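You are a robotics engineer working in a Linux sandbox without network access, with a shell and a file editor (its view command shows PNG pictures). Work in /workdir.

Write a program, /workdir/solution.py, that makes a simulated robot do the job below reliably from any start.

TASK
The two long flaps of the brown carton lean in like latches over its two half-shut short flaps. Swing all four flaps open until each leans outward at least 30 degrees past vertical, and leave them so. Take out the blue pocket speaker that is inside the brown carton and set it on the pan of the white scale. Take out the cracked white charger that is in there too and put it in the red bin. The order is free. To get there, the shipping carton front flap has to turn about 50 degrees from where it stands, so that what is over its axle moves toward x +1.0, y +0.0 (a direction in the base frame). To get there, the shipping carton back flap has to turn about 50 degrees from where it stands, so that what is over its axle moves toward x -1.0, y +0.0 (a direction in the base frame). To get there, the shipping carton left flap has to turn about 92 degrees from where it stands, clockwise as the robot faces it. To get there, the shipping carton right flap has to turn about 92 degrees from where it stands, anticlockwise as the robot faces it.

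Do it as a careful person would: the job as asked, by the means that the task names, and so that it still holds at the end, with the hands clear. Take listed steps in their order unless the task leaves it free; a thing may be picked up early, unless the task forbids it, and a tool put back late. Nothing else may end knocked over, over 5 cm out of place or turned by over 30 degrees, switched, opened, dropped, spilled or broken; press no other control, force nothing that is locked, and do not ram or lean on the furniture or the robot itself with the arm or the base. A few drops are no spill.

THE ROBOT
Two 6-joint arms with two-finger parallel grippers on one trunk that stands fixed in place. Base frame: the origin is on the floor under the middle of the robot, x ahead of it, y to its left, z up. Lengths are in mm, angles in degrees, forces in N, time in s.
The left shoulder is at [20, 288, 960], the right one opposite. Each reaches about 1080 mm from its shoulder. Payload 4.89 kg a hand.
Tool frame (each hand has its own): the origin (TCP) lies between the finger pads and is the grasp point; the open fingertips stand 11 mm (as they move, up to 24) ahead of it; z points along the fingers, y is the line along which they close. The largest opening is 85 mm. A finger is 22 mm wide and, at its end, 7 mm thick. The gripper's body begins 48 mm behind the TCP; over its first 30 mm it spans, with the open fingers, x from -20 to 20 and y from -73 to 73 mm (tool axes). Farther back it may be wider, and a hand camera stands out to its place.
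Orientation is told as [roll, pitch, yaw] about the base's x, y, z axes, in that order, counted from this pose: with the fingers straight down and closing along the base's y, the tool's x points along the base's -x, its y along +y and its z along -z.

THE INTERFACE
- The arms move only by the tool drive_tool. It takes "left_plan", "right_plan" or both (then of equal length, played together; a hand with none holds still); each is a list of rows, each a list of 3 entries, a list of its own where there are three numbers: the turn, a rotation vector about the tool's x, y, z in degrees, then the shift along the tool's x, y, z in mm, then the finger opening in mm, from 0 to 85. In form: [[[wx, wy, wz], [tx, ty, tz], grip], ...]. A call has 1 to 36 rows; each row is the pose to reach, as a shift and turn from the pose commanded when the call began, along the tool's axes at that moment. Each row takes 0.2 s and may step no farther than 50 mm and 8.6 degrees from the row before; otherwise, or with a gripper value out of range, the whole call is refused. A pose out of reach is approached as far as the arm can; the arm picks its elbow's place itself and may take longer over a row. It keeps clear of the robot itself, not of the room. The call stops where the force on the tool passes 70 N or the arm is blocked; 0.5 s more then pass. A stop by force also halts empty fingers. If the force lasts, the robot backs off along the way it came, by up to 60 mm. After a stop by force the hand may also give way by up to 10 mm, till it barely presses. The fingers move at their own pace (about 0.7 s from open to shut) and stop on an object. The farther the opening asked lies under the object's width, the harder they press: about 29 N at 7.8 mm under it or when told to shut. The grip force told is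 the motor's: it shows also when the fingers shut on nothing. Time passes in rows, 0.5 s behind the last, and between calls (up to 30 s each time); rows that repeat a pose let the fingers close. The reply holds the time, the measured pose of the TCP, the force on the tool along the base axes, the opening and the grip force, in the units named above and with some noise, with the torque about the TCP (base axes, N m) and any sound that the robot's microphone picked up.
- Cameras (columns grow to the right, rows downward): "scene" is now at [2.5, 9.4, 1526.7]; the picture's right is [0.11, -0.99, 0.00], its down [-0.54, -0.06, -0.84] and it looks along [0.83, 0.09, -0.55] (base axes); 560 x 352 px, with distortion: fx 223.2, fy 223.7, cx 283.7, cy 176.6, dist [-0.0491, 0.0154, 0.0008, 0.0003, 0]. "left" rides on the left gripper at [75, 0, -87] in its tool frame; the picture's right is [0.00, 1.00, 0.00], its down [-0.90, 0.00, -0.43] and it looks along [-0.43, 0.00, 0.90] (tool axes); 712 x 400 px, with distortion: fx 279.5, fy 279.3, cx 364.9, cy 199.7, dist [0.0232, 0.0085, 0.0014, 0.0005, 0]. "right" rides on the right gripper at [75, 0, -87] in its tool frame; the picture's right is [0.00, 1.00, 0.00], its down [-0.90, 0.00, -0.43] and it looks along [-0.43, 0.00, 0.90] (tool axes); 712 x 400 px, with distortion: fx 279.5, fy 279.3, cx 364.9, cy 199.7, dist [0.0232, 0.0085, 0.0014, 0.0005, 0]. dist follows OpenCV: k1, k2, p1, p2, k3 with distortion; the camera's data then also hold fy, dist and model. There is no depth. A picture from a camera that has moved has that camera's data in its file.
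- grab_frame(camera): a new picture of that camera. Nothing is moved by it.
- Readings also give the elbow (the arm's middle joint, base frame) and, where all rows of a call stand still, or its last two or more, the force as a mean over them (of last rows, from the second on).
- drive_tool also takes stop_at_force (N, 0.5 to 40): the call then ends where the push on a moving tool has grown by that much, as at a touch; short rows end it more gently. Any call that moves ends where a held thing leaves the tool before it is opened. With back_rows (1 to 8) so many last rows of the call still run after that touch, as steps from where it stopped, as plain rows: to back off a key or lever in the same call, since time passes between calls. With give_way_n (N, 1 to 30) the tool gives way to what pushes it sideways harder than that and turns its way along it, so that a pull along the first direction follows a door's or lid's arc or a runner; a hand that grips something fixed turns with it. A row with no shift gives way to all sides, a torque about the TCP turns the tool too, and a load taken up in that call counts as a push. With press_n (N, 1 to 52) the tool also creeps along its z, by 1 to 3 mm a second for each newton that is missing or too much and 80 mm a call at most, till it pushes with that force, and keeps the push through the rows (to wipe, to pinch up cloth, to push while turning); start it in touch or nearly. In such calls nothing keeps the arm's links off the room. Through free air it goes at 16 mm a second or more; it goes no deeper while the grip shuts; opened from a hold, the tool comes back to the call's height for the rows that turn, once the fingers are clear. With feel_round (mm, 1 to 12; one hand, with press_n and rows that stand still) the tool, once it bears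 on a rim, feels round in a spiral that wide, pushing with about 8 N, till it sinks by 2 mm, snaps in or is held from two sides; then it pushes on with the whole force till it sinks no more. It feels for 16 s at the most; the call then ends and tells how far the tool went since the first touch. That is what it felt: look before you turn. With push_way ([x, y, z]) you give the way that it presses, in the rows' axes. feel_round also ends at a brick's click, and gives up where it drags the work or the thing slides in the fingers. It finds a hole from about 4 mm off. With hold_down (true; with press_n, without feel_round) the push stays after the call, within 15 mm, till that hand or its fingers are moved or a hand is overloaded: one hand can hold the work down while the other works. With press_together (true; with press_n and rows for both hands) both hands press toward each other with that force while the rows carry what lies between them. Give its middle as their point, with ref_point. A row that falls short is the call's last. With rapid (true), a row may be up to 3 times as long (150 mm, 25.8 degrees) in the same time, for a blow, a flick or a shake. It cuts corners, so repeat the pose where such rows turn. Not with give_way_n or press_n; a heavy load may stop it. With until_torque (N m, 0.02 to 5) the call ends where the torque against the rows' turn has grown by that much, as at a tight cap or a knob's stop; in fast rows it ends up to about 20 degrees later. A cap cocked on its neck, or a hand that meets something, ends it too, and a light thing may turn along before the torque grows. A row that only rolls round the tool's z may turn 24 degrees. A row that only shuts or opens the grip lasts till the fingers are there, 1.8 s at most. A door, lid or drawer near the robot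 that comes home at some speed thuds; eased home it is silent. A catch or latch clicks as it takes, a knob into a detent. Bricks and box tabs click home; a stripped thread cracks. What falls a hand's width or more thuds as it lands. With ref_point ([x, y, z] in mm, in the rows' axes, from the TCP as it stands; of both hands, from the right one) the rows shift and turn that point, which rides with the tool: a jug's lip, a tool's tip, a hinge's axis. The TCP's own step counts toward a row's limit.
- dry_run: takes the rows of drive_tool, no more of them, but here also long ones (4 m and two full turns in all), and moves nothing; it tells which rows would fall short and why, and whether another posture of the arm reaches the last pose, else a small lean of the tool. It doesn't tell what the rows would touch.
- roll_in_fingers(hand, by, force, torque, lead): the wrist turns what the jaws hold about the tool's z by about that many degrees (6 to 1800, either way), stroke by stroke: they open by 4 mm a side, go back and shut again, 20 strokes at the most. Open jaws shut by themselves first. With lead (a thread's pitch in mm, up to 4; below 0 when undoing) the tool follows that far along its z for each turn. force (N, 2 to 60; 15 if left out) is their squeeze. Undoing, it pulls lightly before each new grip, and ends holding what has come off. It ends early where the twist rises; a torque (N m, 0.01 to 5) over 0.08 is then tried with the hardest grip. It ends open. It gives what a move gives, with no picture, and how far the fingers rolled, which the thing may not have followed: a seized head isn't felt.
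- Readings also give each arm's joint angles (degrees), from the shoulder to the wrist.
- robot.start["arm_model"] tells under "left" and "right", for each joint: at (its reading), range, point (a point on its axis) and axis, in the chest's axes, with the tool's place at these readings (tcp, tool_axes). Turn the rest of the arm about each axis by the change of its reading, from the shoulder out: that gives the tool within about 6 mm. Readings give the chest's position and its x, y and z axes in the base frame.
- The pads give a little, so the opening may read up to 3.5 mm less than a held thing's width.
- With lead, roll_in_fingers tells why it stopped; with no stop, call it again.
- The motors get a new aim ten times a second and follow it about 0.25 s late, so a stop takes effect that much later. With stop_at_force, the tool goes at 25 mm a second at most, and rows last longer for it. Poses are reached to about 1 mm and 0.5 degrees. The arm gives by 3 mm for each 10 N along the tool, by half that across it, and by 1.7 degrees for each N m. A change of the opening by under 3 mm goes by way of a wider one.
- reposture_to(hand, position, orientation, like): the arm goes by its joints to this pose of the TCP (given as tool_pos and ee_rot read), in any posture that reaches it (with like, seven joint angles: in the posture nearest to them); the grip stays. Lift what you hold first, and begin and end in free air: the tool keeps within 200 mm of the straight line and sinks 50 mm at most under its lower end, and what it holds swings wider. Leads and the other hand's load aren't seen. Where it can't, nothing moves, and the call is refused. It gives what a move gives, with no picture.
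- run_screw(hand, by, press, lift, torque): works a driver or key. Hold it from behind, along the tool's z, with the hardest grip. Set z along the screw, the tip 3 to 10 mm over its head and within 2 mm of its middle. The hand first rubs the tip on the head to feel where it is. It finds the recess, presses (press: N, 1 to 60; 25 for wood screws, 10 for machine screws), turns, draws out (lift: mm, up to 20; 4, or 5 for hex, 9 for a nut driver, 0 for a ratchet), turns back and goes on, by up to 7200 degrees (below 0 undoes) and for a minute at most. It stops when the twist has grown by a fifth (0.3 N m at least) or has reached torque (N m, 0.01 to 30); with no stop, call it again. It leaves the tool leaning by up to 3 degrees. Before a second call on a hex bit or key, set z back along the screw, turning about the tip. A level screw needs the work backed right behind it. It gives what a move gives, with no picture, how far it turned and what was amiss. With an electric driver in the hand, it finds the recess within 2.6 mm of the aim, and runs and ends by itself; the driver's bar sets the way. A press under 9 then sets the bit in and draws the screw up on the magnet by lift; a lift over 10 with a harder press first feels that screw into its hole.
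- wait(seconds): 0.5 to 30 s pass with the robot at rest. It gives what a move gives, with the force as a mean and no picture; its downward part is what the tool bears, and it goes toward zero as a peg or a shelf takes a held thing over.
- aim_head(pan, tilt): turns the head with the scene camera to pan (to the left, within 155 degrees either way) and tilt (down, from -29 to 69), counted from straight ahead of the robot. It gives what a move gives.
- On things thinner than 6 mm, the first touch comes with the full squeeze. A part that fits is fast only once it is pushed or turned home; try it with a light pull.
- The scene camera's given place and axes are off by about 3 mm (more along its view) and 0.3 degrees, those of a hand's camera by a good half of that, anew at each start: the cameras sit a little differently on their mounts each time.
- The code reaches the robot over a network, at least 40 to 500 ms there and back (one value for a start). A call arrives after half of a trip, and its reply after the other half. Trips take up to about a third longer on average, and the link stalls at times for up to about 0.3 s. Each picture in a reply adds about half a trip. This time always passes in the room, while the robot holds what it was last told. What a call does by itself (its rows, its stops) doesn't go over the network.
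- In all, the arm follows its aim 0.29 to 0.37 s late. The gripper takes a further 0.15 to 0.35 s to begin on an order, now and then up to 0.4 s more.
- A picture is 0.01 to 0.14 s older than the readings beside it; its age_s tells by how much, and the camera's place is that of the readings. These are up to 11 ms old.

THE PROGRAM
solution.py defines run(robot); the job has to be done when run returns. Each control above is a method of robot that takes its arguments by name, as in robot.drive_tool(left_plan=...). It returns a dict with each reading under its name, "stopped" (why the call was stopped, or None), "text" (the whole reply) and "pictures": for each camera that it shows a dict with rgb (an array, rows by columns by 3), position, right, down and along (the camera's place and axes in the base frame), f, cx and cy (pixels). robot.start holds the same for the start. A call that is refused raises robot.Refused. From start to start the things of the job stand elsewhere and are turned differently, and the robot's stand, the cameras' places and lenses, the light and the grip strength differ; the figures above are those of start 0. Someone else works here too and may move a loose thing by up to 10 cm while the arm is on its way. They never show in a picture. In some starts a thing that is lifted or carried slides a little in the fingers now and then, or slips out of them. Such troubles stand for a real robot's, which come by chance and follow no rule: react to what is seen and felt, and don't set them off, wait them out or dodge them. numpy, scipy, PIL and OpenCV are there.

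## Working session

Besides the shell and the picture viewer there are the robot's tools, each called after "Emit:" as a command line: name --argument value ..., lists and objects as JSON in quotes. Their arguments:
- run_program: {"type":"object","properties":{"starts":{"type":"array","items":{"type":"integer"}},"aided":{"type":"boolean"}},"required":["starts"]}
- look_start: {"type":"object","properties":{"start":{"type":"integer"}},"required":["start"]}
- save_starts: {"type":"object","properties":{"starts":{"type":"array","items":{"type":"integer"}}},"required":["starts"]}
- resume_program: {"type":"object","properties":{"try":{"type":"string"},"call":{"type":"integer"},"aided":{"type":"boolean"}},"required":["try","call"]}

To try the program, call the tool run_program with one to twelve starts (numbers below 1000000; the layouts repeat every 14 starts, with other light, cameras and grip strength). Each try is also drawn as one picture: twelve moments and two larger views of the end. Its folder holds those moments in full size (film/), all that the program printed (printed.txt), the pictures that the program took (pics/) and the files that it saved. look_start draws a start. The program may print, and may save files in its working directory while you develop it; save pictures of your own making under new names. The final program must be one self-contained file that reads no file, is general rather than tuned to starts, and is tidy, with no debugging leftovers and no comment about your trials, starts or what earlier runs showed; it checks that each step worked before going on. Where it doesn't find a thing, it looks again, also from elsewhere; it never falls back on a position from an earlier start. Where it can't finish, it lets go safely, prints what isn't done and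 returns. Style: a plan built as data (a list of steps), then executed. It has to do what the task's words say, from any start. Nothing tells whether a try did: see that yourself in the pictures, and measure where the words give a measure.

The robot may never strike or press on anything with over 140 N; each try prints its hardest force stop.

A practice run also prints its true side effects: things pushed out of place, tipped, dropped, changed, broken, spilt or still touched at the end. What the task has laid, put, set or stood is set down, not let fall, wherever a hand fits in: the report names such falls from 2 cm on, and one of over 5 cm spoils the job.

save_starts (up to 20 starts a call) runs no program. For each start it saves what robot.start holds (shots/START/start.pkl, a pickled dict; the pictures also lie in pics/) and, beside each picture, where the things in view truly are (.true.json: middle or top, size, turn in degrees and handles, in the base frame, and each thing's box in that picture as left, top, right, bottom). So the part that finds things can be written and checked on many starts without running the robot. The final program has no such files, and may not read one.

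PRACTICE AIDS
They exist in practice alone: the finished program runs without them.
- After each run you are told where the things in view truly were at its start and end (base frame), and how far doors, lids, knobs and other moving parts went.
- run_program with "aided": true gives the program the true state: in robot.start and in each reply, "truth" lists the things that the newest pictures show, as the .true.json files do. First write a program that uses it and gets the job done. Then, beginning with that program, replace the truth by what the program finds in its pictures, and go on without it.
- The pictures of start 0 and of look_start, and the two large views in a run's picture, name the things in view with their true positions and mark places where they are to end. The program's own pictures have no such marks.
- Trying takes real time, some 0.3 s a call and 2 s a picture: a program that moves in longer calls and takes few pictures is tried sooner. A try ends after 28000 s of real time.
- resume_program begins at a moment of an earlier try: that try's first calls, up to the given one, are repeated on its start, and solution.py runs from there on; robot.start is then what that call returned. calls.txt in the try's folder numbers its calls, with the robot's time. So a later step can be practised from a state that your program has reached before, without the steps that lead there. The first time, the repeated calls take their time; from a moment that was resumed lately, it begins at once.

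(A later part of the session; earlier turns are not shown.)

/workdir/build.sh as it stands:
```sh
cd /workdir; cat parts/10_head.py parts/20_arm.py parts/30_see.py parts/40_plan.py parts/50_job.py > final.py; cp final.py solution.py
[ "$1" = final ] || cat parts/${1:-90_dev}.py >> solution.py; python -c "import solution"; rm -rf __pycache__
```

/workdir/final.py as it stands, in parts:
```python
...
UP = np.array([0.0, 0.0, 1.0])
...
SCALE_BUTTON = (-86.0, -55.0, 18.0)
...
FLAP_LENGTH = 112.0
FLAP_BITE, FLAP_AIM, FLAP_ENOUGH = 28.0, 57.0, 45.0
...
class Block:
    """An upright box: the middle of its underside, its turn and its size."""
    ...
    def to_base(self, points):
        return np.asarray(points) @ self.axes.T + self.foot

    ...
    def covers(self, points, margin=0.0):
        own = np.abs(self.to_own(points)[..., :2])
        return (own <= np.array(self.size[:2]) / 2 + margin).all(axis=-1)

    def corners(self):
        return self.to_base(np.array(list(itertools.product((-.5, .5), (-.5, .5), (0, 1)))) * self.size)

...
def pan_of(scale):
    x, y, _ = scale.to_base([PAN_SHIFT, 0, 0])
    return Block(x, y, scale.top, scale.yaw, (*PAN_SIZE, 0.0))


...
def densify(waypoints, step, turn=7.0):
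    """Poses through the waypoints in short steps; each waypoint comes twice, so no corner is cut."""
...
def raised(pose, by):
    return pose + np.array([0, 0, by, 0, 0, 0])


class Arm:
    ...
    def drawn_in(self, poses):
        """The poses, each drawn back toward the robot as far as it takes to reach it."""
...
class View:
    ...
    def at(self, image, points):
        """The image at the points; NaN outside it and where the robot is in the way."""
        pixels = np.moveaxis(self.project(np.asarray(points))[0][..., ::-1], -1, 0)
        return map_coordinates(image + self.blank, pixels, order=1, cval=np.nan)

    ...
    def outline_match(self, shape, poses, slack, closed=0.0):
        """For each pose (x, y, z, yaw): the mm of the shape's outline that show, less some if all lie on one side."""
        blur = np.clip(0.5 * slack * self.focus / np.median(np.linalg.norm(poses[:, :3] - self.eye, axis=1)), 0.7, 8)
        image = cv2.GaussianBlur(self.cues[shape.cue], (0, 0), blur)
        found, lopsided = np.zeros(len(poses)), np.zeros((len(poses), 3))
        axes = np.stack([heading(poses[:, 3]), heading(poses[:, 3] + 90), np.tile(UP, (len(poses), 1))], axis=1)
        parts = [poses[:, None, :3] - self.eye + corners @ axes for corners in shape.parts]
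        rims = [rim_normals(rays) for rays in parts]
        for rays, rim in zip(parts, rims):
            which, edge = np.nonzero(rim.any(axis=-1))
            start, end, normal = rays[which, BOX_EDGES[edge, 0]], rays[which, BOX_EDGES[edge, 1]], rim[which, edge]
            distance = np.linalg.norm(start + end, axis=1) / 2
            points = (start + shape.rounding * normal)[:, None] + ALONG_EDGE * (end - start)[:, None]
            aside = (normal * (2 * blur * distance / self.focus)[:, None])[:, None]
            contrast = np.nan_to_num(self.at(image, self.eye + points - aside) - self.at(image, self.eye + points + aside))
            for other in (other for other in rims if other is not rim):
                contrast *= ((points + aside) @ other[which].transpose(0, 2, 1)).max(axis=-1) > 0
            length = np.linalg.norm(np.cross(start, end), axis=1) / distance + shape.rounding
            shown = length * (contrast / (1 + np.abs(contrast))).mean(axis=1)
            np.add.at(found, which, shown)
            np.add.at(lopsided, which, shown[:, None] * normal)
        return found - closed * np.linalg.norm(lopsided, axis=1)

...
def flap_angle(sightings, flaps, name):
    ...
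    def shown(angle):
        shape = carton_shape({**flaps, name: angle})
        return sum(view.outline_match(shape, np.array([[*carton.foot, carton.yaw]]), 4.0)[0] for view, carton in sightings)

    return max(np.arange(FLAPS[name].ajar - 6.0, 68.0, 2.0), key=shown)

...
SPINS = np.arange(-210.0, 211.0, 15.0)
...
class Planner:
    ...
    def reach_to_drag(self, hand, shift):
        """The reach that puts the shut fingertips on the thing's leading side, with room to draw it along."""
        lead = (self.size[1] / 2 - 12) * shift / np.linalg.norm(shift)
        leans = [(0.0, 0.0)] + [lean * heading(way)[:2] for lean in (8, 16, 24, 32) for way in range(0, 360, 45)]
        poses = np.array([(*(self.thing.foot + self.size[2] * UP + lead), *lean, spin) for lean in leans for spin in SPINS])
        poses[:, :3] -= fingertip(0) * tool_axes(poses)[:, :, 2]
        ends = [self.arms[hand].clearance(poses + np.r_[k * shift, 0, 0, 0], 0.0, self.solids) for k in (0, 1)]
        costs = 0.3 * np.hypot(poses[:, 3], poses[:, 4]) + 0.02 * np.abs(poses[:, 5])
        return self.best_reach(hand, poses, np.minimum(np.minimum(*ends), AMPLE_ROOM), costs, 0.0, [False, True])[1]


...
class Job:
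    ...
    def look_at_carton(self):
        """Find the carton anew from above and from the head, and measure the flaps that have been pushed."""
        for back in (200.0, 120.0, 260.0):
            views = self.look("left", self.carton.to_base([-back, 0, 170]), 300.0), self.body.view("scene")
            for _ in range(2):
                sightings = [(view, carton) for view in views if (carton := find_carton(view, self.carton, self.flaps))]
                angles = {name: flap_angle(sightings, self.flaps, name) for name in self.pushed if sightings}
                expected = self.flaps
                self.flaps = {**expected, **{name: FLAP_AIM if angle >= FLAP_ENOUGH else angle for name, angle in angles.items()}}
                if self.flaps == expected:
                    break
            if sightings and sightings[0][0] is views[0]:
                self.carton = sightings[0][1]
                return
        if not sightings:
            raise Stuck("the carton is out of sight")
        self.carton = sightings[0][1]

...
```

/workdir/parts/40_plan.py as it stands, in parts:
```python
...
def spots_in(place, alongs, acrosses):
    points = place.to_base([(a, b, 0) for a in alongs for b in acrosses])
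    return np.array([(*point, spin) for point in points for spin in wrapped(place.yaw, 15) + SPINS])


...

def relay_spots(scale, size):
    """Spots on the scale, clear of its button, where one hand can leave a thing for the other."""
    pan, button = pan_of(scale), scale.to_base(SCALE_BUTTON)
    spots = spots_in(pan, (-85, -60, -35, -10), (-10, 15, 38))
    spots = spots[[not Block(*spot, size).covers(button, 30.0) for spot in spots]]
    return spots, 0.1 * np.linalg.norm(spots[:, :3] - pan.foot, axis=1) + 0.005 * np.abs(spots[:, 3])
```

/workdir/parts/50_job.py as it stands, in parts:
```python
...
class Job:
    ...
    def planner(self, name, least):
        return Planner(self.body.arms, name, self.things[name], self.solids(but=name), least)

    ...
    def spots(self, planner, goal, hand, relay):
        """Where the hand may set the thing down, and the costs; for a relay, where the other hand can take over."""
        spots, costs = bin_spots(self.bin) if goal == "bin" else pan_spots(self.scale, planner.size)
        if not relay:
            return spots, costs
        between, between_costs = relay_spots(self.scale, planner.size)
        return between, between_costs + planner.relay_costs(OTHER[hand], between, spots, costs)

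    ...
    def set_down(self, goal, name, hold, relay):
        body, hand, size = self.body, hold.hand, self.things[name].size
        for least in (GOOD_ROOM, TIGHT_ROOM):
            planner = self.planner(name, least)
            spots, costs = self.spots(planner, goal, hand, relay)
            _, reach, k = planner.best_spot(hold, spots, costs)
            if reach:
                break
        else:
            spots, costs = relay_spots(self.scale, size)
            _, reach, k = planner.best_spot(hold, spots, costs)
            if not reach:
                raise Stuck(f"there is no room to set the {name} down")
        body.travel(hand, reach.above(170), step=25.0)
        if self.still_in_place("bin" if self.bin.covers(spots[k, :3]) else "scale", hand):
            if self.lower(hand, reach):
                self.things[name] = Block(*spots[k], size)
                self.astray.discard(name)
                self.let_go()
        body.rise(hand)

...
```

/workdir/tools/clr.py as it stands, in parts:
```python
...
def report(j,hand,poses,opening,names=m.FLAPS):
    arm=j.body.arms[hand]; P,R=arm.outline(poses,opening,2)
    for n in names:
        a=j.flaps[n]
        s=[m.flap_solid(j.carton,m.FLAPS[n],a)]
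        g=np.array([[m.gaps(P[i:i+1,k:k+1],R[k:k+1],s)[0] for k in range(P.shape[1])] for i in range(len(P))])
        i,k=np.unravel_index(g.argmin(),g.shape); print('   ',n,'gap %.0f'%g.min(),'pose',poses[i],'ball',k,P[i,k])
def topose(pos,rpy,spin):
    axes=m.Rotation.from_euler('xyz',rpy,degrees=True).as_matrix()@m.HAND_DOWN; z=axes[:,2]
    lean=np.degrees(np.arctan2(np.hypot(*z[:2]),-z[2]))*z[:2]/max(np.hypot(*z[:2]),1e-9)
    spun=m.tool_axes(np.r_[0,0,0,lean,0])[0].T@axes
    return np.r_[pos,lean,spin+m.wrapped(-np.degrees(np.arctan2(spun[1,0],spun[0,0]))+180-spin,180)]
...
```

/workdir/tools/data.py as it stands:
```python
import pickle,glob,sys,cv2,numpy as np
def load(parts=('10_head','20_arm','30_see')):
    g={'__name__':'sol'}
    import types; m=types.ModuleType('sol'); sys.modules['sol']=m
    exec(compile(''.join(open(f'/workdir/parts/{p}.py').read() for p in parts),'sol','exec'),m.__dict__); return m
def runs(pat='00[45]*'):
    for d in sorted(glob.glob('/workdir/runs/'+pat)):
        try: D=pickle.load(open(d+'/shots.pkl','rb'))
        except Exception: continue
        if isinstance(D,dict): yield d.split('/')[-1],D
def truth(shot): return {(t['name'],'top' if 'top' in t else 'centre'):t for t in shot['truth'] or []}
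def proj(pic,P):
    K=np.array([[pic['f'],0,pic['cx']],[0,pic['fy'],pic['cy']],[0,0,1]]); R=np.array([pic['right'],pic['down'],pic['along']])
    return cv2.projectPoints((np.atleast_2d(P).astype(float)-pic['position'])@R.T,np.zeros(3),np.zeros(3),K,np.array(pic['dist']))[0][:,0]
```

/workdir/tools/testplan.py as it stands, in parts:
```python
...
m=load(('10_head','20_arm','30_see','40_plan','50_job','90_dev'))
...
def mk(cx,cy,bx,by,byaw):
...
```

View /workdir/runs/009_start31/film.png

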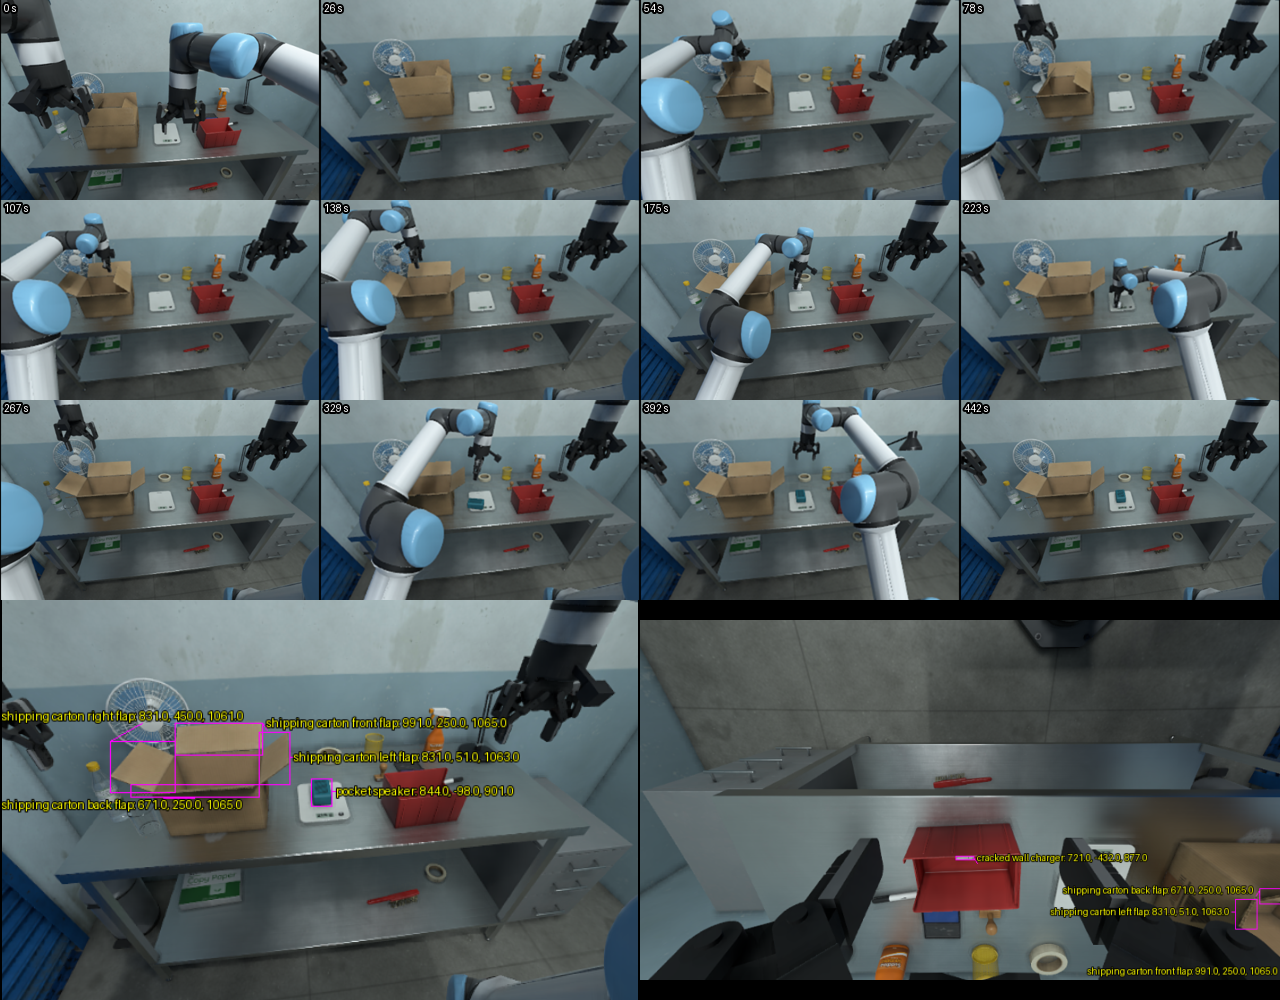

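```bash
cd /workdir && cat > tools/clr31.py <<'E'
from clr import *
import re
j=mk(831,250,743,-431,93)
L=[]
for l in open('/workdir/runs/009_start31/printed.txt'):
    g=re.match(r'\s+(\d+) [\d.]+ (\S+) (left|right) (\[.*?\]) (\[.*?\]) F .* g ([\d.]+)',l)
    if g: L.append((int(g[1]),g[2],g[3],eval(g[4]),eval(g[5]),float(g[6])))
last={}
for n,what,hand,pos,rpy,op in L:
    pose=topose(pos,rpy,rpy[2])
    if hand in last and 46<=n<=114:
        a=last[hand]
        way=[a,pose]
        if 'travel' in what: way=[a,m.raised(a,max(1185-a[2],0)),m.raised(pose,max(1185-pose[2],0)),pose]
        path=j.body.arms[hand].drawn_in(m.densify(way,8.))
        print(n,what,hand,end=' '); report(j,hand,path,op,['left'])
    last[hand]=pose
E
cd tools && python clr31.py
```

```text
46 move/pick_up/bring left     left gap 100 pose [828. 312. 947.   0.  10.  89.] ball 90 [ 835.  202. 1033.]
47 move/travel/set_down left     left gap 52 pose [ 723.  -64. 1081.    3.   10.   75.] ball 53 [ 697.  -49. 1082.]
50 feel/lower/set_down left     left gap 25 pose [746. -63. 990.   3.  10.  75.] ball 85 [ 740.  -29. 1088.]
51 feel/lower/set_down left     left gap 24 pose [760. -63. 915.   3.  10.  75.] ball 8 [ 704.   23. 1157.]
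52 let_go/set_down/bring left     left gap 24 pose [760. -63. 915.   3.  10.  75.] ball 8 [ 703.   23. 1157.]
53 move/rise/set_down left     left gap 26 pose [728. -64. 988.   3.  10.  75.] ball 85 [ 722.  -29. 1086.]
54 move/travel/park left     left gap 108 pose [ 632.  -43. 1191.    3.    9.   71.] ball 23 [ 670.  -47. 1179.]
55 move/travel/point_at right     left gap 108 pose [ 734.  -73. 1207.    4.    2.    0.] ball 68 [ 727.  -27. 1201.]
57 move/travel/approach right     left gap 101 pose [ 744.  -81. 1196.    3.    4.   37.] ball 50 [ 727.  -47. 1184.]
58 move/approach/pick_up right     left gap 38 pose [ 757.  -75. 1022.    2.    5.   75.] ball 85 [ 752.  -32. 1116.]
60 feel/pick_up/bring right     left gap 26 pose [758. -70. 966.   1.   5.  75.] ball 86 [ 754.  -30. 1086.]
62 pick_up/bring/carry_out right     left gap 41 pose [759. -66. 911.   1.   5.  75.] ball 2 [ 755.  -82. 1113.]
63 move/pick_up/bring right     left gap 26 pose [758. -70. 966.   1.   5.  75.] ball 86 [ 754.  -30. 1086.]
64 move/travel/set_down right     left gap 105 pose [ 753.  -89. 1185.    1.    5.   75.] ball 50 [ 729.  -74. 1169.]
67 feel/lower/set_down right     left gap 365 pose [ 730. -432. 1017.    5.    0.    3.] ball 58 [ 727. -370. 1092.]
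68 feel/lower/set_down right     left gap 378 pose [ 729. -432.  916.    5.    0.    3.] ball 58 [ 726. -370.  991.]
69 feel/lower/set_down right     left gap 381 pose [ 730. -432.  904.    5.    0.    3.] ball 58 [ 728. -370.  978.]
70 let_go/set_down/bring right     left gap 377 pose [ 730. -432.  904.    5.    0.    3.] ball 58 [ 727. -367.  984.]
71 move/rise/set_down right     left gap 362 pose [ 730. -432. 1005.    5.    0.    3.] ball 58 [ 727. -367. 1086.]
72 move/travel/point_at right     left gap 384 pose [ 730. -432. 1185.    5.    0.    3.] ball 56 [ 730. -364. 1225.]
74 move/travel/park right     left gap 386 pose [ 731. -432. 1194.    0.   -0.    0.] ball 56 [ 738. -364. 1233.]
75 move/travel/point_at left     left gap 308 pose [ 630.  247. 1330.   -0.    0.   -0.] ball 23 [ 637.  200. 1323.]
78 move/travel/point_at left     left gap 176 pose [ 801.  200. 1196.    5.   -2.  -90.] ball 23 [ 755.  192. 1185.]
80 move/travel/approach left     left gap 166 pose [ 816.  192. 1185.    0.  -10.  -90.] ball 23 [ 770.  184. 1179.]
81 move/approach/pick_up left     left gap 82 pose [ 825.  192. 1038.   -0.  -10.  -90.] ball 50 [ 872.  184. 1032.]
83 feel/pick_up/bring left     left gap 57 pose [827. 193. 935.  -0. -10. -90.] ball 85 [ 842.  161. 1033.]
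85 pick_up/bring/carry_out left     left gap 62 pose [828. 193. 904.  -0. -10. -90.] ball 86 [ 842.  166. 1027.]
86 move/pick_up/bring left     left gap 57 pose [826. 193. 935.   0. -10. -90.] ball 85 [ 840.  162. 1033.]
87 move/travel/set_down left     left gap 69 pose [ 685.  -62. 1135.    2.   10.   75.] ball 23 [ 724.  -63. 1123.]
88 move/travel/set_down left     left gap 55 pose [ 719.  -62. 1087.    2.    9.   75.] ball 51 [ 684.  -44. 1081.]
91 feel/lower/set_down left     left gap 23 pose [746. -61. 995.   3.  10.  75.] ball 85 [ 741.  -27. 1093.]
92 feel/lower/set_down left     left gap 34 pose [760. -60. 925.   3.  10.  75.] ball 8 [ 703.   25. 1168.]
93 feel/lower/set_down left     left gap 33 pose [760. -62. 925.   3.  10.  75.] ball 8 [ 704.   23. 1167.]
94 let_go/set_down/bring left     left gap 34 pose [760. -61. 925.   3.   9.  75.] ball 8 [ 703.   25. 1167.]
95 move/rise/set_down left     left gap 23 pose [731. -61. 990.   3.   9.  75.] ball 85 [ 726.  -27. 1088.]
96 move/travel/park left     left gap 108 pose [ 631.  -32. 1192.    2.    9.   70.] ball 23 [ 677.  -40. 1186.]
97 move/travel/point_at right     left gap 109 pose [ 734.  -75. 1207.    4.    2.   -0.] ball 68 [ 728.  -28. 1201.]
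99 move/travel/approach right     left gap 93 pose [ 760.  -56. 1185.    4.   15.   77.] ball 50 [ 716.  -37. 1180.]
100 move/approach/pick_up right     left gap 37 pose [ 760.  -58. 1097.    3.   15.   77.] ball 50 [ 716.  -39. 1092.]
102 feel/pick_up/bring right     left gap 29 pose [760. -58. 987.   3.  15.  77.] ball 85 [ 752.  -33. 1087.]
104 pick_up/bring/carry_out right     left gap 57 pose [760. -57. 917.   3.  15.  77.] ball 86 [ 750.  -38. 1041.]
105 move/pick_up/bring right     left gap 28 pose [759. -57. 988.   3.  15.  77.] ball 85 [ 751.  -32. 1088.]
106 move/travel/set_down right     left gap 43 pose [ 844.  -98. 1086.   15.   -0.    0.] ball 74 [ 828.  -39. 1117.]
109 feel/lower/set_down right     left gap 29 pose [ 844.  -99. 1010.   15.   -0.    0.] ball 58 [ 829.  -34. 1089.]
110 feel/lower/set_down right     left gap 57 pose [844. -98. 917.  15.   0.   0.] ball 2 [ 792.  -99. 1112.]
111 let_go/set_down/bring right     left gap 57 pose [844. -98. 917.  15.   0.   0.] ball 2 [ 792.  -99. 1112.]
112 move/rise/set_down right     left gap 26 pose [ 844.  -98. 1051.   15.    0.    0.] ball 65 [ 834.  -31. 1089.]
113 move/travel/point_at right     left gap 96 pose [ 844.  -98. 1185.   15.    0.    0.] ball 68 [ 839.  -51. 1177.]
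```

```bash
cd /workdir && cat > tools/diff31.py <<'E'
import pickle,numpy as np,cv2
d=pickle.load(open('/workdir/runs/009_start31/shots.pkl','rb'))
ims=[]
for s in d['shots']:
    if s['cam']=='scene' and s['call']>=36:
        p=s['pic']; K=np.array([[p['f'],0,p['cx']],[0,p['fy'],p['cy']],[0,0,1]]); M=K@np.array([p[a] for a in('right','down','along')])
        q=M@(np.array([831,40,1060])-np.array(p['position'])); u,v=(q[:2]/q[2]).astype(int)
        im=cv2.resize(np.ascontiguousarray(p['rgb'][v-30:v+30,u-30:u+30,::-1]),None,fx=5,fy=5,interpolation=cv2.INTER_CUBIC)
        cv2.putText(im,str(s['call']),(5,20),0,0.7,(0,255,255),2)
        for k in range(0,300,50): cv2.line(im,(k,290),(k,300),(0,0,255)); cv2.line(im,(290,k),(300,k),(0,0,255))
        ims.append(im)
print(len(ims))
while len(ims)%4: ims.append(ims[0]*0)
cv2.imwrite('/tmp/d31.png',np.vstack([np.hstack(ims[i:i+4]) for i in range(0,len(ims),4)]))
E
python tools/diff31.py
```

```text
8
```

View /tmp/d31.png

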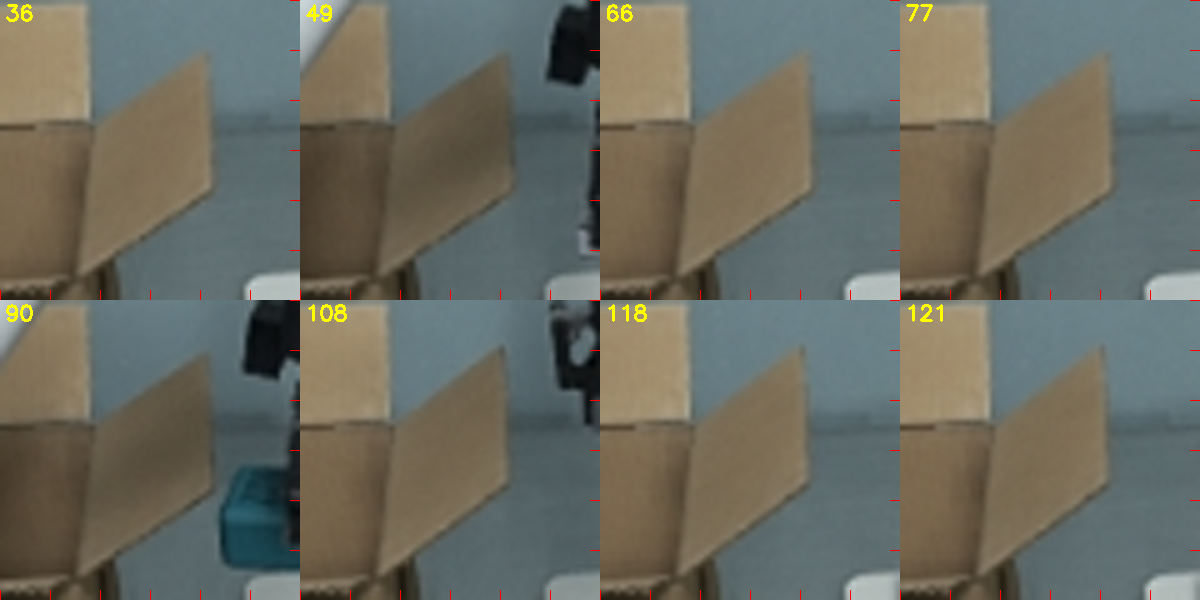

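```bash
cd /workdir && (cd tools && python testplan.py > /tmp/plan_before.txt 2>&1) ; python - <<'E'
import re
p='/workdir/parts/40_plan.py'; s=open(p).read()
old=s[s.index('def relay_spots'):]
new='''def relay_spots(scale, carton, size):
    """Spots on the scale, clear of its button and not under a flap, where one hand can leave a thing for the other."""
    pan, button = pan_of(scale), scale.to_base(SCALE_BUTTON)

    def free(thing):
        return not thing.covers(button, 30.0) and not carton.covers(thing.corners(), FLAP_LENGTH).any()

    spots = spots_in(pan, (-85, -60, -35, -10), (-10, 15, 27, 38))
    spots = spots[[free(Block(*spot, size)) for spot in spots]]
    return spots, 0.1 * np.linalg.norm(spots[:, :3] - pan.foot, axis=1) + 0.005 * np.abs(spots[:, 3])
'''
open(p,'w').write(s.replace(old,new))
p='/workdir/parts/50_job.py'; s=open(p).read()
s=s.replace('relay_spots(self.scale, planner.size)','relay_spots(self.scale, self.carton, planner.size)').replace('relay_spots(self.scale, size)','relay_spots(self.scale, self.carton, size)')
open(p,'w').write(s)
E
cd tools && python testplan.py > /tmp/plan_after.txt 2>&1; diff /tmp/plan_before.txt /tmp/plan_after.txt; grep -c DRAG /tmp/plan_after.txt; cat /tmp/plan_after.txt | cut -c1-170
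```

```text
2,3c2,3
<     charger (H(left -5 0) R([750, 238, 899, 0, 5, 90]) True) links 29 hand 36 -> R([680, -157, 911, -2, 4, 120]) links 28 hand 30
<     charger (H(right -5 0) R([680, -157, 911, -2, 4, 120]) False) links 66 hand 30 -> R([675, -433, 897, 5, -1, -6]) links 79 hand 12
---
>     charger (H(left -10 0) R([750, 237, 899, 0, 10, 90]) True) links 38 hand 36 -> R([679, -146, 911, 0, 10, 90]) links 28 hand 30
>     charger (H(right -5 0) R([679, -145, 911, 0, 5, 90]) False) links 57 hand 30 -> R([675, -433, 897, 5, -1, -6]) links 79 hand 12
14,15c14,15
<     charger (H(left -5 0) R([831, 309, 899, 0, 5, 90]) True) links 33 hand 36 -> R([760, -63, 911, 0, 5, 90]) links 28 hand 19
<     charger (H(right -5 0) R([760, -63, 911, 0, 5, 90]) False) links 46 hand 19 -> R([730, -432, 897, 5, 0, 3]) links 79 hand 12
---
>     charger (H(left -5 0) R([831, 309, 899, 0, 5, 90]) True) links 33 hand 36 -> R([760, -74, 911, 1, 5, 75]) links 25 hand 28
>     charger (H(right -5 0) R([760, -74, 911, 1, 5, 75]) False) links 56 hand 28 -> R([730, -432, 897, 5, 0, 3]) links 79 hand 12
21,22c21,22
<     speaker (H(left -5 0) R([850, 183, 905, 0, -5, -90]) True) links 34 hand 36 -> R([779, -69, 917, 3, 4, 60]) links 23 hand 17
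<     speaker (H(right -10 0) R([779, -70, 916, 5, 9, 60]) False) links 59 hand 25 -> R([863, -107, 916, 10, 0, 0]) links 65 hand 27
---
>     speaker (H(left 0 14) R([850, 197, 905, 0, 0, -90]) True) links 35 hand 36 -> R([769, -82, 917, 0, 0, -45]) links 25 hand 17
>     speaker (H(right 0 0) R([779, -92, 917, 0, 0, -45]) False) links 52 hand 21 -> R([864, -107, 917, 0, 0, 0]) links 66 hand 27
28,29c28,29
<     charger (H(left -5 0) R([750, 275, 899, 0, 5, 90]) True) links 31 hand 36 -> R([705, -120, 911, -4, 4, 135]) links 28 hand 30
<     charger (H(right -5 0) R([705, -120, 911, -4, 4, 135]) False) links 63 hand 30 -> R([667, -401, 897, 1, 5, 74]) links 79 hand 12
---
>     charger (H(left -5 0) R([750, 275, 899, 0, 5, 90]) True) links 31 hand 36 -> R([730, -108, 911, -2, 4, 120]) links 27 hand 29
>     charger (H(right -5 0) R([730, -108, 911, -2, 4, 120]) False) links 54 hand 29 -> R([667, -401, 897, 1, 5, 74]) links 79 hand 12
53,54c53,54
<     charger (H(left -5 0) R([800, 322, 899, 0, 5, 90]) True) links 34 hand 36 -> R([754, -73, 911, -1, 5, 105]) links 27 hand 30
<     charger (H(right -5 0) R([754, -73, 911, -1, 5, 105]) False) links 68 hand 30 -> R([688, -361, 897, 4, -4, -45]) links 79 hand 12
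---
>     charger (H(left -5 0) R([800, 322, 899, 0, 5, 90]) True) links 34 hand 36 -> R([755, -61, 911, -4, 4, 135]) links 28 hand 23
>     charger (H(right -5 0) R([755, -61, 911, -4, 4, 135]) False) links 51 hand 23 -> R([688, -361, 897, 4, -4, -45]) links 79 hand 12
0
== (750, 179, 688, -434, 84)
    charger (H(left -10 0) R([750, 237, 899, 0, 10, 90]) True) links 38 hand 36 -> R([679, -146, 911, 0, 10, 90]) links 28 hand 30
    charger (H(right -5 0) R([679, -145, 911, 0, 5, 90]) False) links 57 hand 30 -> R([675, -433, 897, 5, -1, -6]) links 79 hand 12
    speaker (H(left 5 0) R([750, 119, 905, 0, 5, -90]) False) links 54 hand 27 -> R([740, -159, 917, 0, -5, 90]) links 18 hand 26
== (800, 299, 692, -374, 124)
    charger (H(left -5 0) R([800, 358, 899, 0, 5, 90]) True) links 37 hand 36 -> R([780, -37, 911, -2, 4, 120]) links 28 hand 30
    charger (H(right -5 0) R([780, -37, 911, -2, 4, 120]) False) links 66 hand 30 -> R([681, -381, 897, 4, 3, 34]) links 79 hand 12
    speaker (H(left 0 0) R([800, 239, 905, 0, 0, -90]) False) links 45 hand 36 -> R([802, -39, 917, 0, 0, 90]) links 26 hand 36
== (788, 300, 722, -314, 103)
    charger (H(left -5 0) R([788, 359, 899, 0, 5, 90]) True) links 37 hand 36 -> R([768, -36, 911, -4, 4, 135]) links 28 hand 30
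    charger (H(right -5 0) R([768, -36, 911, -4, 4, 135]) False) links 63 hand 30 -> R([709, -317, 897, 5, 1, 13]) links 79 hand 12
    speaker (H(left 0 0) R([788, 240, 905, 0, 0, -90]) False) links 47 hand 36 -> R([790, -50, 917, 0, 0, 0]) links 27 hand 27
== (831, 250, 743, -431, 93)
    charger (H(left -5 0) R([831, 309, 899, 0, 5, 90]) True) links 33 hand 36 -> R([760, -74, 911, 1, 5, 75]) links 25 hand 28
    charger (H(right -5 0) R([760, -74, 911, 1, 5, 75]) False) links 56 hand 28 -> R([730, -432, 897, 5, 0, 3]) links 79 hand 12
    speaker (H(left 0 0) R([831, 190, 905, 0, 0, -90]) True) links 40 hand 36 -> R([760, -85, 917, 0, 0, 135]) links 29 hand 27
    speaker (H(right 0 0) R([760, -85, 917, 0, 0, -45]) False) links 52 hand 21 -> R([845, -100, 917, 0, 0, 0]) links 66 hand 27
== (850, 243, 784, -398, 192)
    charger (H(left -5 0) R([850, 302, 899, 0, 5, 90]) True) links 31 hand 36 -> R([779, -70, 911, 1, 5, 75]) links 20 hand 17
    charger (H(right -5 0) R([779, -70, 911, 1, 5, 75] slant) False) links 45 hand 24 -> R([781, -385, 897, 1, -5, -78]) links 79 hand 12
    speaker (H(left 0 14) R([850, 197, 905, 0, 0, -90]) True) links 35 hand 36 -> R([769, -82, 917, 0, 0, -45]) links 25 hand 17
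    speaker (H(right 0 0) R([779, -92, 917, 0, 0, -45]) False) links 52 hand 21 -> R([864, -107, 917, 0, 0, 0]) links 66 hand 27
== (750, 297, 668, -366, 254)
    charger (H(left -5 0) R([750, 356, 899, 0, 5, 90]) True) links 37 hand 36 -> R([755, -64, 911, -4, 4, 135]) links 28 hand 30
    charger (H(right -5 0) R([753, -62, 911, 4, -4, -45]) False) links 61 hand 29 -> R([655, -362, 897, 5, -1, -16]) links 79 hand 12
    speaker (H(left 5 0) R([750, 237, 905, 0, 5, -90]) False) links 51 hand 27 -> R([764, -53, 917, -5, 0, 0]) links 33 hand 27
== (750, 216, 671, -388, 164)
    charger (H(left -5 0) R([750, 275, 899, 0, 5, 90]) True) links 31 hand 36 -> R([730, -108, 911, -2, 4, 120]) links 27 hand 29
    charger (H(right -5 0) R([730, -108, 911, -2, 4, 120]) False) links 54 hand 29 -> R([667, -401, 897, 1, 5, 74]) links 79 hand 12
    speaker (H(left 0 0) R([750, 156, 905, 0, 0, -90]) False) links 52 hand 36 -> R([740, -122, 917, 0, 0, 90]) links 27 hand 36
== (800, 340, 745, -267, -48)
    charger (H(left -5 0) R([800, 399, 899, 0, 5, 90]) True) links 34 hand 36 -> R([805, 4, 911, -2, 4, 120]) links 27 hand 30
    charger (H(right -5 0) R([805, 4, 911, -2, 4, 120]) False) links 66 hand 30 -> R([735, -276, 897, 4, 3, 42]) links 79 hand 12
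    speaker (H(left 0 0) R([800, 280, 905, 0, 0, -90]) False) links 44 hand 36 -> R([814, -10, 917, 0, 0, 0]) links 27 hand 27
== (850, 359, 792, -267, -52)
    charger (H(left -5 0) R([850, 418, 899, 0, 5, 90]) True) links 27 hand 36 -> R([805, 23, 911, -4, 4, 135]) links 29 hand 30
    charger (H(right -5 0) R([805, 23, 911, -4, 4, 135]) False) links 63 hand 30 -> R([782, -275, 897, 4, 3, 38]) links 79 hand 12
    speaker (H(left 0 -14) R([850, 285, 905, 0, 0, -90]) False) links 35 hand 23 -> R([840, 35, 917, 0, 0, 90]) links 27 hand 22
== (832, 250, 672, -384, 84)
    charger (H(left -5 0) R([832, 309, 899, 0, 5, 90]) True) links 33 hand 36 -> R([761, -63, 911, 0, 5, 90]) links 27 hand 19
    charger (H(right -5 0) R([761, -63, 911, 0, 5, 90]) False) links 46 hand 19 -> R([659, -383, 897, 5, -1, -6]) links 79 hand 12
    speaker (H(left 0 0) R([832, 190, 905, 0, 0, -90]) True) links 39 hand 36 -> R([761, -85, 917, 0, 0, 135]) links 29 hand 27
    speaker (H(right 0 0) R([761, -85, 917, 0, 0, -45]) False) links 52 hand 21 -> R([846, -100, 917, 0, 0, 0]) links 66 hand 27
== (779, 250, 753, -407, 86)
    charger (H(left -5 0) R([779, 309, 899, 0, 5, 90]) True) links 33 hand 36 -> R([734, -86, 911, -4, 4, 135]) links 28 hand 30
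    charger (H(right -5 0) R([734, -86, 911, -4, 4, 135]) False) links 63 hand 30 -> R([740, -406, 897, 5, 0, -4]) links 79 hand 12
    speaker (H(left 0 0) R([779, 190, 905, 0, 0, -90]) False) links 49 hand 36 -> R([769, -88, 917, 0, 0, 90]) links 26 hand 36
== (682, 250, 618, -349, 104)
    charger (H(left -5 0) R([682, 309, 899, 0, 5, 90]) True) links 33 hand 36 -> R([687, -111, 911, -4, 4, 135]) links 28 hand 30
    charger (H(right -5 0) R([685, -109, 911, 4, -4, -45]) False) links 61 hand 29 -> R([605, -352, 897, 5, 1, 14]) links 79 hand 12
    speaker (H(left 5 0) R([682, 190, 905, 0, 5, -90]) False) links 52 hand 27 -> R([696, -100, 917, -5, 0, 0]) links 33 hand 27
== (800, 263, 697, -370, 45)
    charger (H(left -5 0) R([800, 322, 899, 0, 5, 90]) True) links 34 hand 36 -> R([755, -61, 911, -4, 4, 135]) links 28 hand 23
    charger (H(right -5 0) R([755, -61, 911, -4, 4, 135]) False) links 51 hand 23 -> R([688, -361, 897, 4, -4, -45]) links 79 hand 12
    speaker (H(left 0 -14) R([800, 189, 905, 0, 0, -90]) False) links 46 hand 23 -> R([790, -61, 917, 0, 0, 90]) links 25 hand 22
== (800, 304, 720, -330, 0)
    charger (H(left -5 0) R([800, 363, 899, 0, 5, 90]) True) links 36 hand 36 -> R([780, -32, 911, -2, 4, 120]) links 28 hand 30
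    charger (H(right -5 0) R([780, -32, 911, -2, 4, 120]) False) links 66 hand 30 -> R([720, -343, 897, 0, 5, 90]) links 79 hand 12
    speaker (H(left 0 14) R([800, 258, 905, 0, 0, -90]) False) links 44 hand 36 -> R([802, -39, 917, 0, 0, -30]) links 26 hand 26
```

```bash
cd /workdir && sh build.sh final && awk 'length>120{print FILENAME": "FNR": "length}' parts/[1-5]*.py; python -m pyflakes final.py 2>&1 | head; python - <<'E'
import ast,re
s=open('/workdir/final.py').read(); t=ast.parse(s)
names=set()
for n in ast.walk(t):
    if isinstance(n,(ast.FunctionDef,ast.ClassDef)): names.add(n.name)
    if isinstance(n,ast.Name) and isinstance(n.ctx,ast.Store): names.add(n.id)
    if isinstance(n,ast.Attribute) and isinstance(n.ctx,ast.Store): names.add(n.attr)
    if isinstance(n,ast.arg): names.add(n.arg)
print([n for n in names if len(re.findall(r'\b'+n+r'\b',s))<2])
E
cat tools/sweep.py; cd tools && time python sweep.py 2>&1 | tail -15
```

```text
parts/30_see.py: 82: 123
parts/30_see.py: 150: 123
parts/40_plan.py: 147: 124
parts/50_job.py: 84: 130
python3.13: No module named pyflakes
['run']
import sys,io,contextlib; sys.path.insert(0,'/workdir/tools')
from testplan import *
rng=np.random.default_rng(int(sys.argv[1])); m.print=lambda *a,**k:None
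for n in range(int(sys.argv[2])):
    L=LAY[rng.integers(14)]; j=mk(*L); name=['charger','speaker'][n%2]
    if name=='speaker': del j.things['charger']
    t=j.things[name]
    while True:
        d=rng.uniform(55,100)*m.heading(rng.uniform(0,360)); u=m.replace(t,x=t.x+d[0],y=t.y+d[1],yaw=90+rng.uniform(-15,15))
        pts=np.vstack([u.corners(),u.to_base([-u.size[0]/2-m.PRONGS[name],0,0])])
        if j.carton.covers(pts,-5).all() and not any(o.covers(np.vstack([pts,u.foot]),3).any() for k,o in j.things.items() if k!=name): break
    j.things[name]=u; f=io.StringIO(); t0=time.time()
    with contextlib.redirect_stdout(f): go(j,name,{'charger':'bin','speaker':'scale'}[name])
    o=[l.strip() for l in f.getvalue().split('\n') if 'DRAG' in l or 'links' in l]
    first=next((l for l in o if 'links' in l),'NONE').split('->')[0][8:]
    print(L[:2],name[0],(round(u.x-L[0]),round(u.y-L[1]),round(u.yaw)),' '.join(l[13:] for l in o if 'DRAG' in l),'|',first,'%.0fs'%(time.time()-t0),flush=True)
Traceback (most recent call last):
  File "/workdir/tools/sweep.py", line 3, in <module>
    rng=np.random.default_rng(int(sys.argv[1])); m.print=lambda *a,**k:None
                                  ~~~~~~~~^^^
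IndexError: list index out of range
real	0m0.446s
user	0m0.569s
sys	0m0.057s
```

```bash
cd /workdir && python - <<'E'
def sub(p,a,b):
    s=open(p).read(); assert s.count(a)==1,(p,a); open(p,'w').write(s.replace(a,b))
sub('parts/30_see.py','''            contrast = np.nan_to_num(self.at(image, self.eye + points - aside) - self.at(image, self.eye + points + aside))
''','''            inside, outside = (self.at(image, self.eye + points + way * aside) for way in (-1, 1))
            contrast = np.nan_to_num(inside - outside)
''')
sub('parts/30_see.py','''        return sum(view.outline_match(shape, np.array([[*carton.foot, carton.yaw]]), 4.0)[0] for view, carton in sightings)
''','''        return sum(view.outline_match(shape, np.array([[*carton.foot, carton.yaw]]), 4.0)[0]
                   for view, carton in sightings)
''')
sub('parts/40_plan.py','''        poses = np.array([(*(self.thing.foot + self.size[2] * UP + lead), *lean, spin) for lean in leans for spin in SPINS])
''','''        touch = self.thing.foot + self.size[2] * UP + lead
        poses = np.array([(*touch, *lean, spin) for lean in leans for spin in SPINS])
''')
sub('parts/50_job.py','''                expected = self.flaps
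                self.flaps = {**expected, **{name: FLAP_AIM if angle >= FLAP_ENOUGH else angle for name, angle in angles.items()}}
                if self.flaps == expected:
                    break
''','''                angles = {name: FLAP_AIM if angle >= FLAP_ENOUGH else angle for name, angle in angles.items()}
                expected, self.flaps = self.flaps, {**self.flaps, **angles}
                if self.flaps == expected:
                    break
''')
E
sh build.sh final; awk 'length>120{print FILENAME": "FNR": "length}' final.py; cd tools; nproc; for s in 1 2; do python sweep.py $s 20 > /tmp/sw$s.txt 2>&1 & done; wait; cat /tmp/sw1.txt /tmp/sw2.txt | cut -c1-150 | grep -c NONE; cat /tmp/sw1.txt /tmp/sw2.txt | wc -l;  cat /tmp/sw1.txt /tmp/sw2.txt | grep -i 'NONE\|Error' | cut -c1-200
```

```text
2
0
40
```

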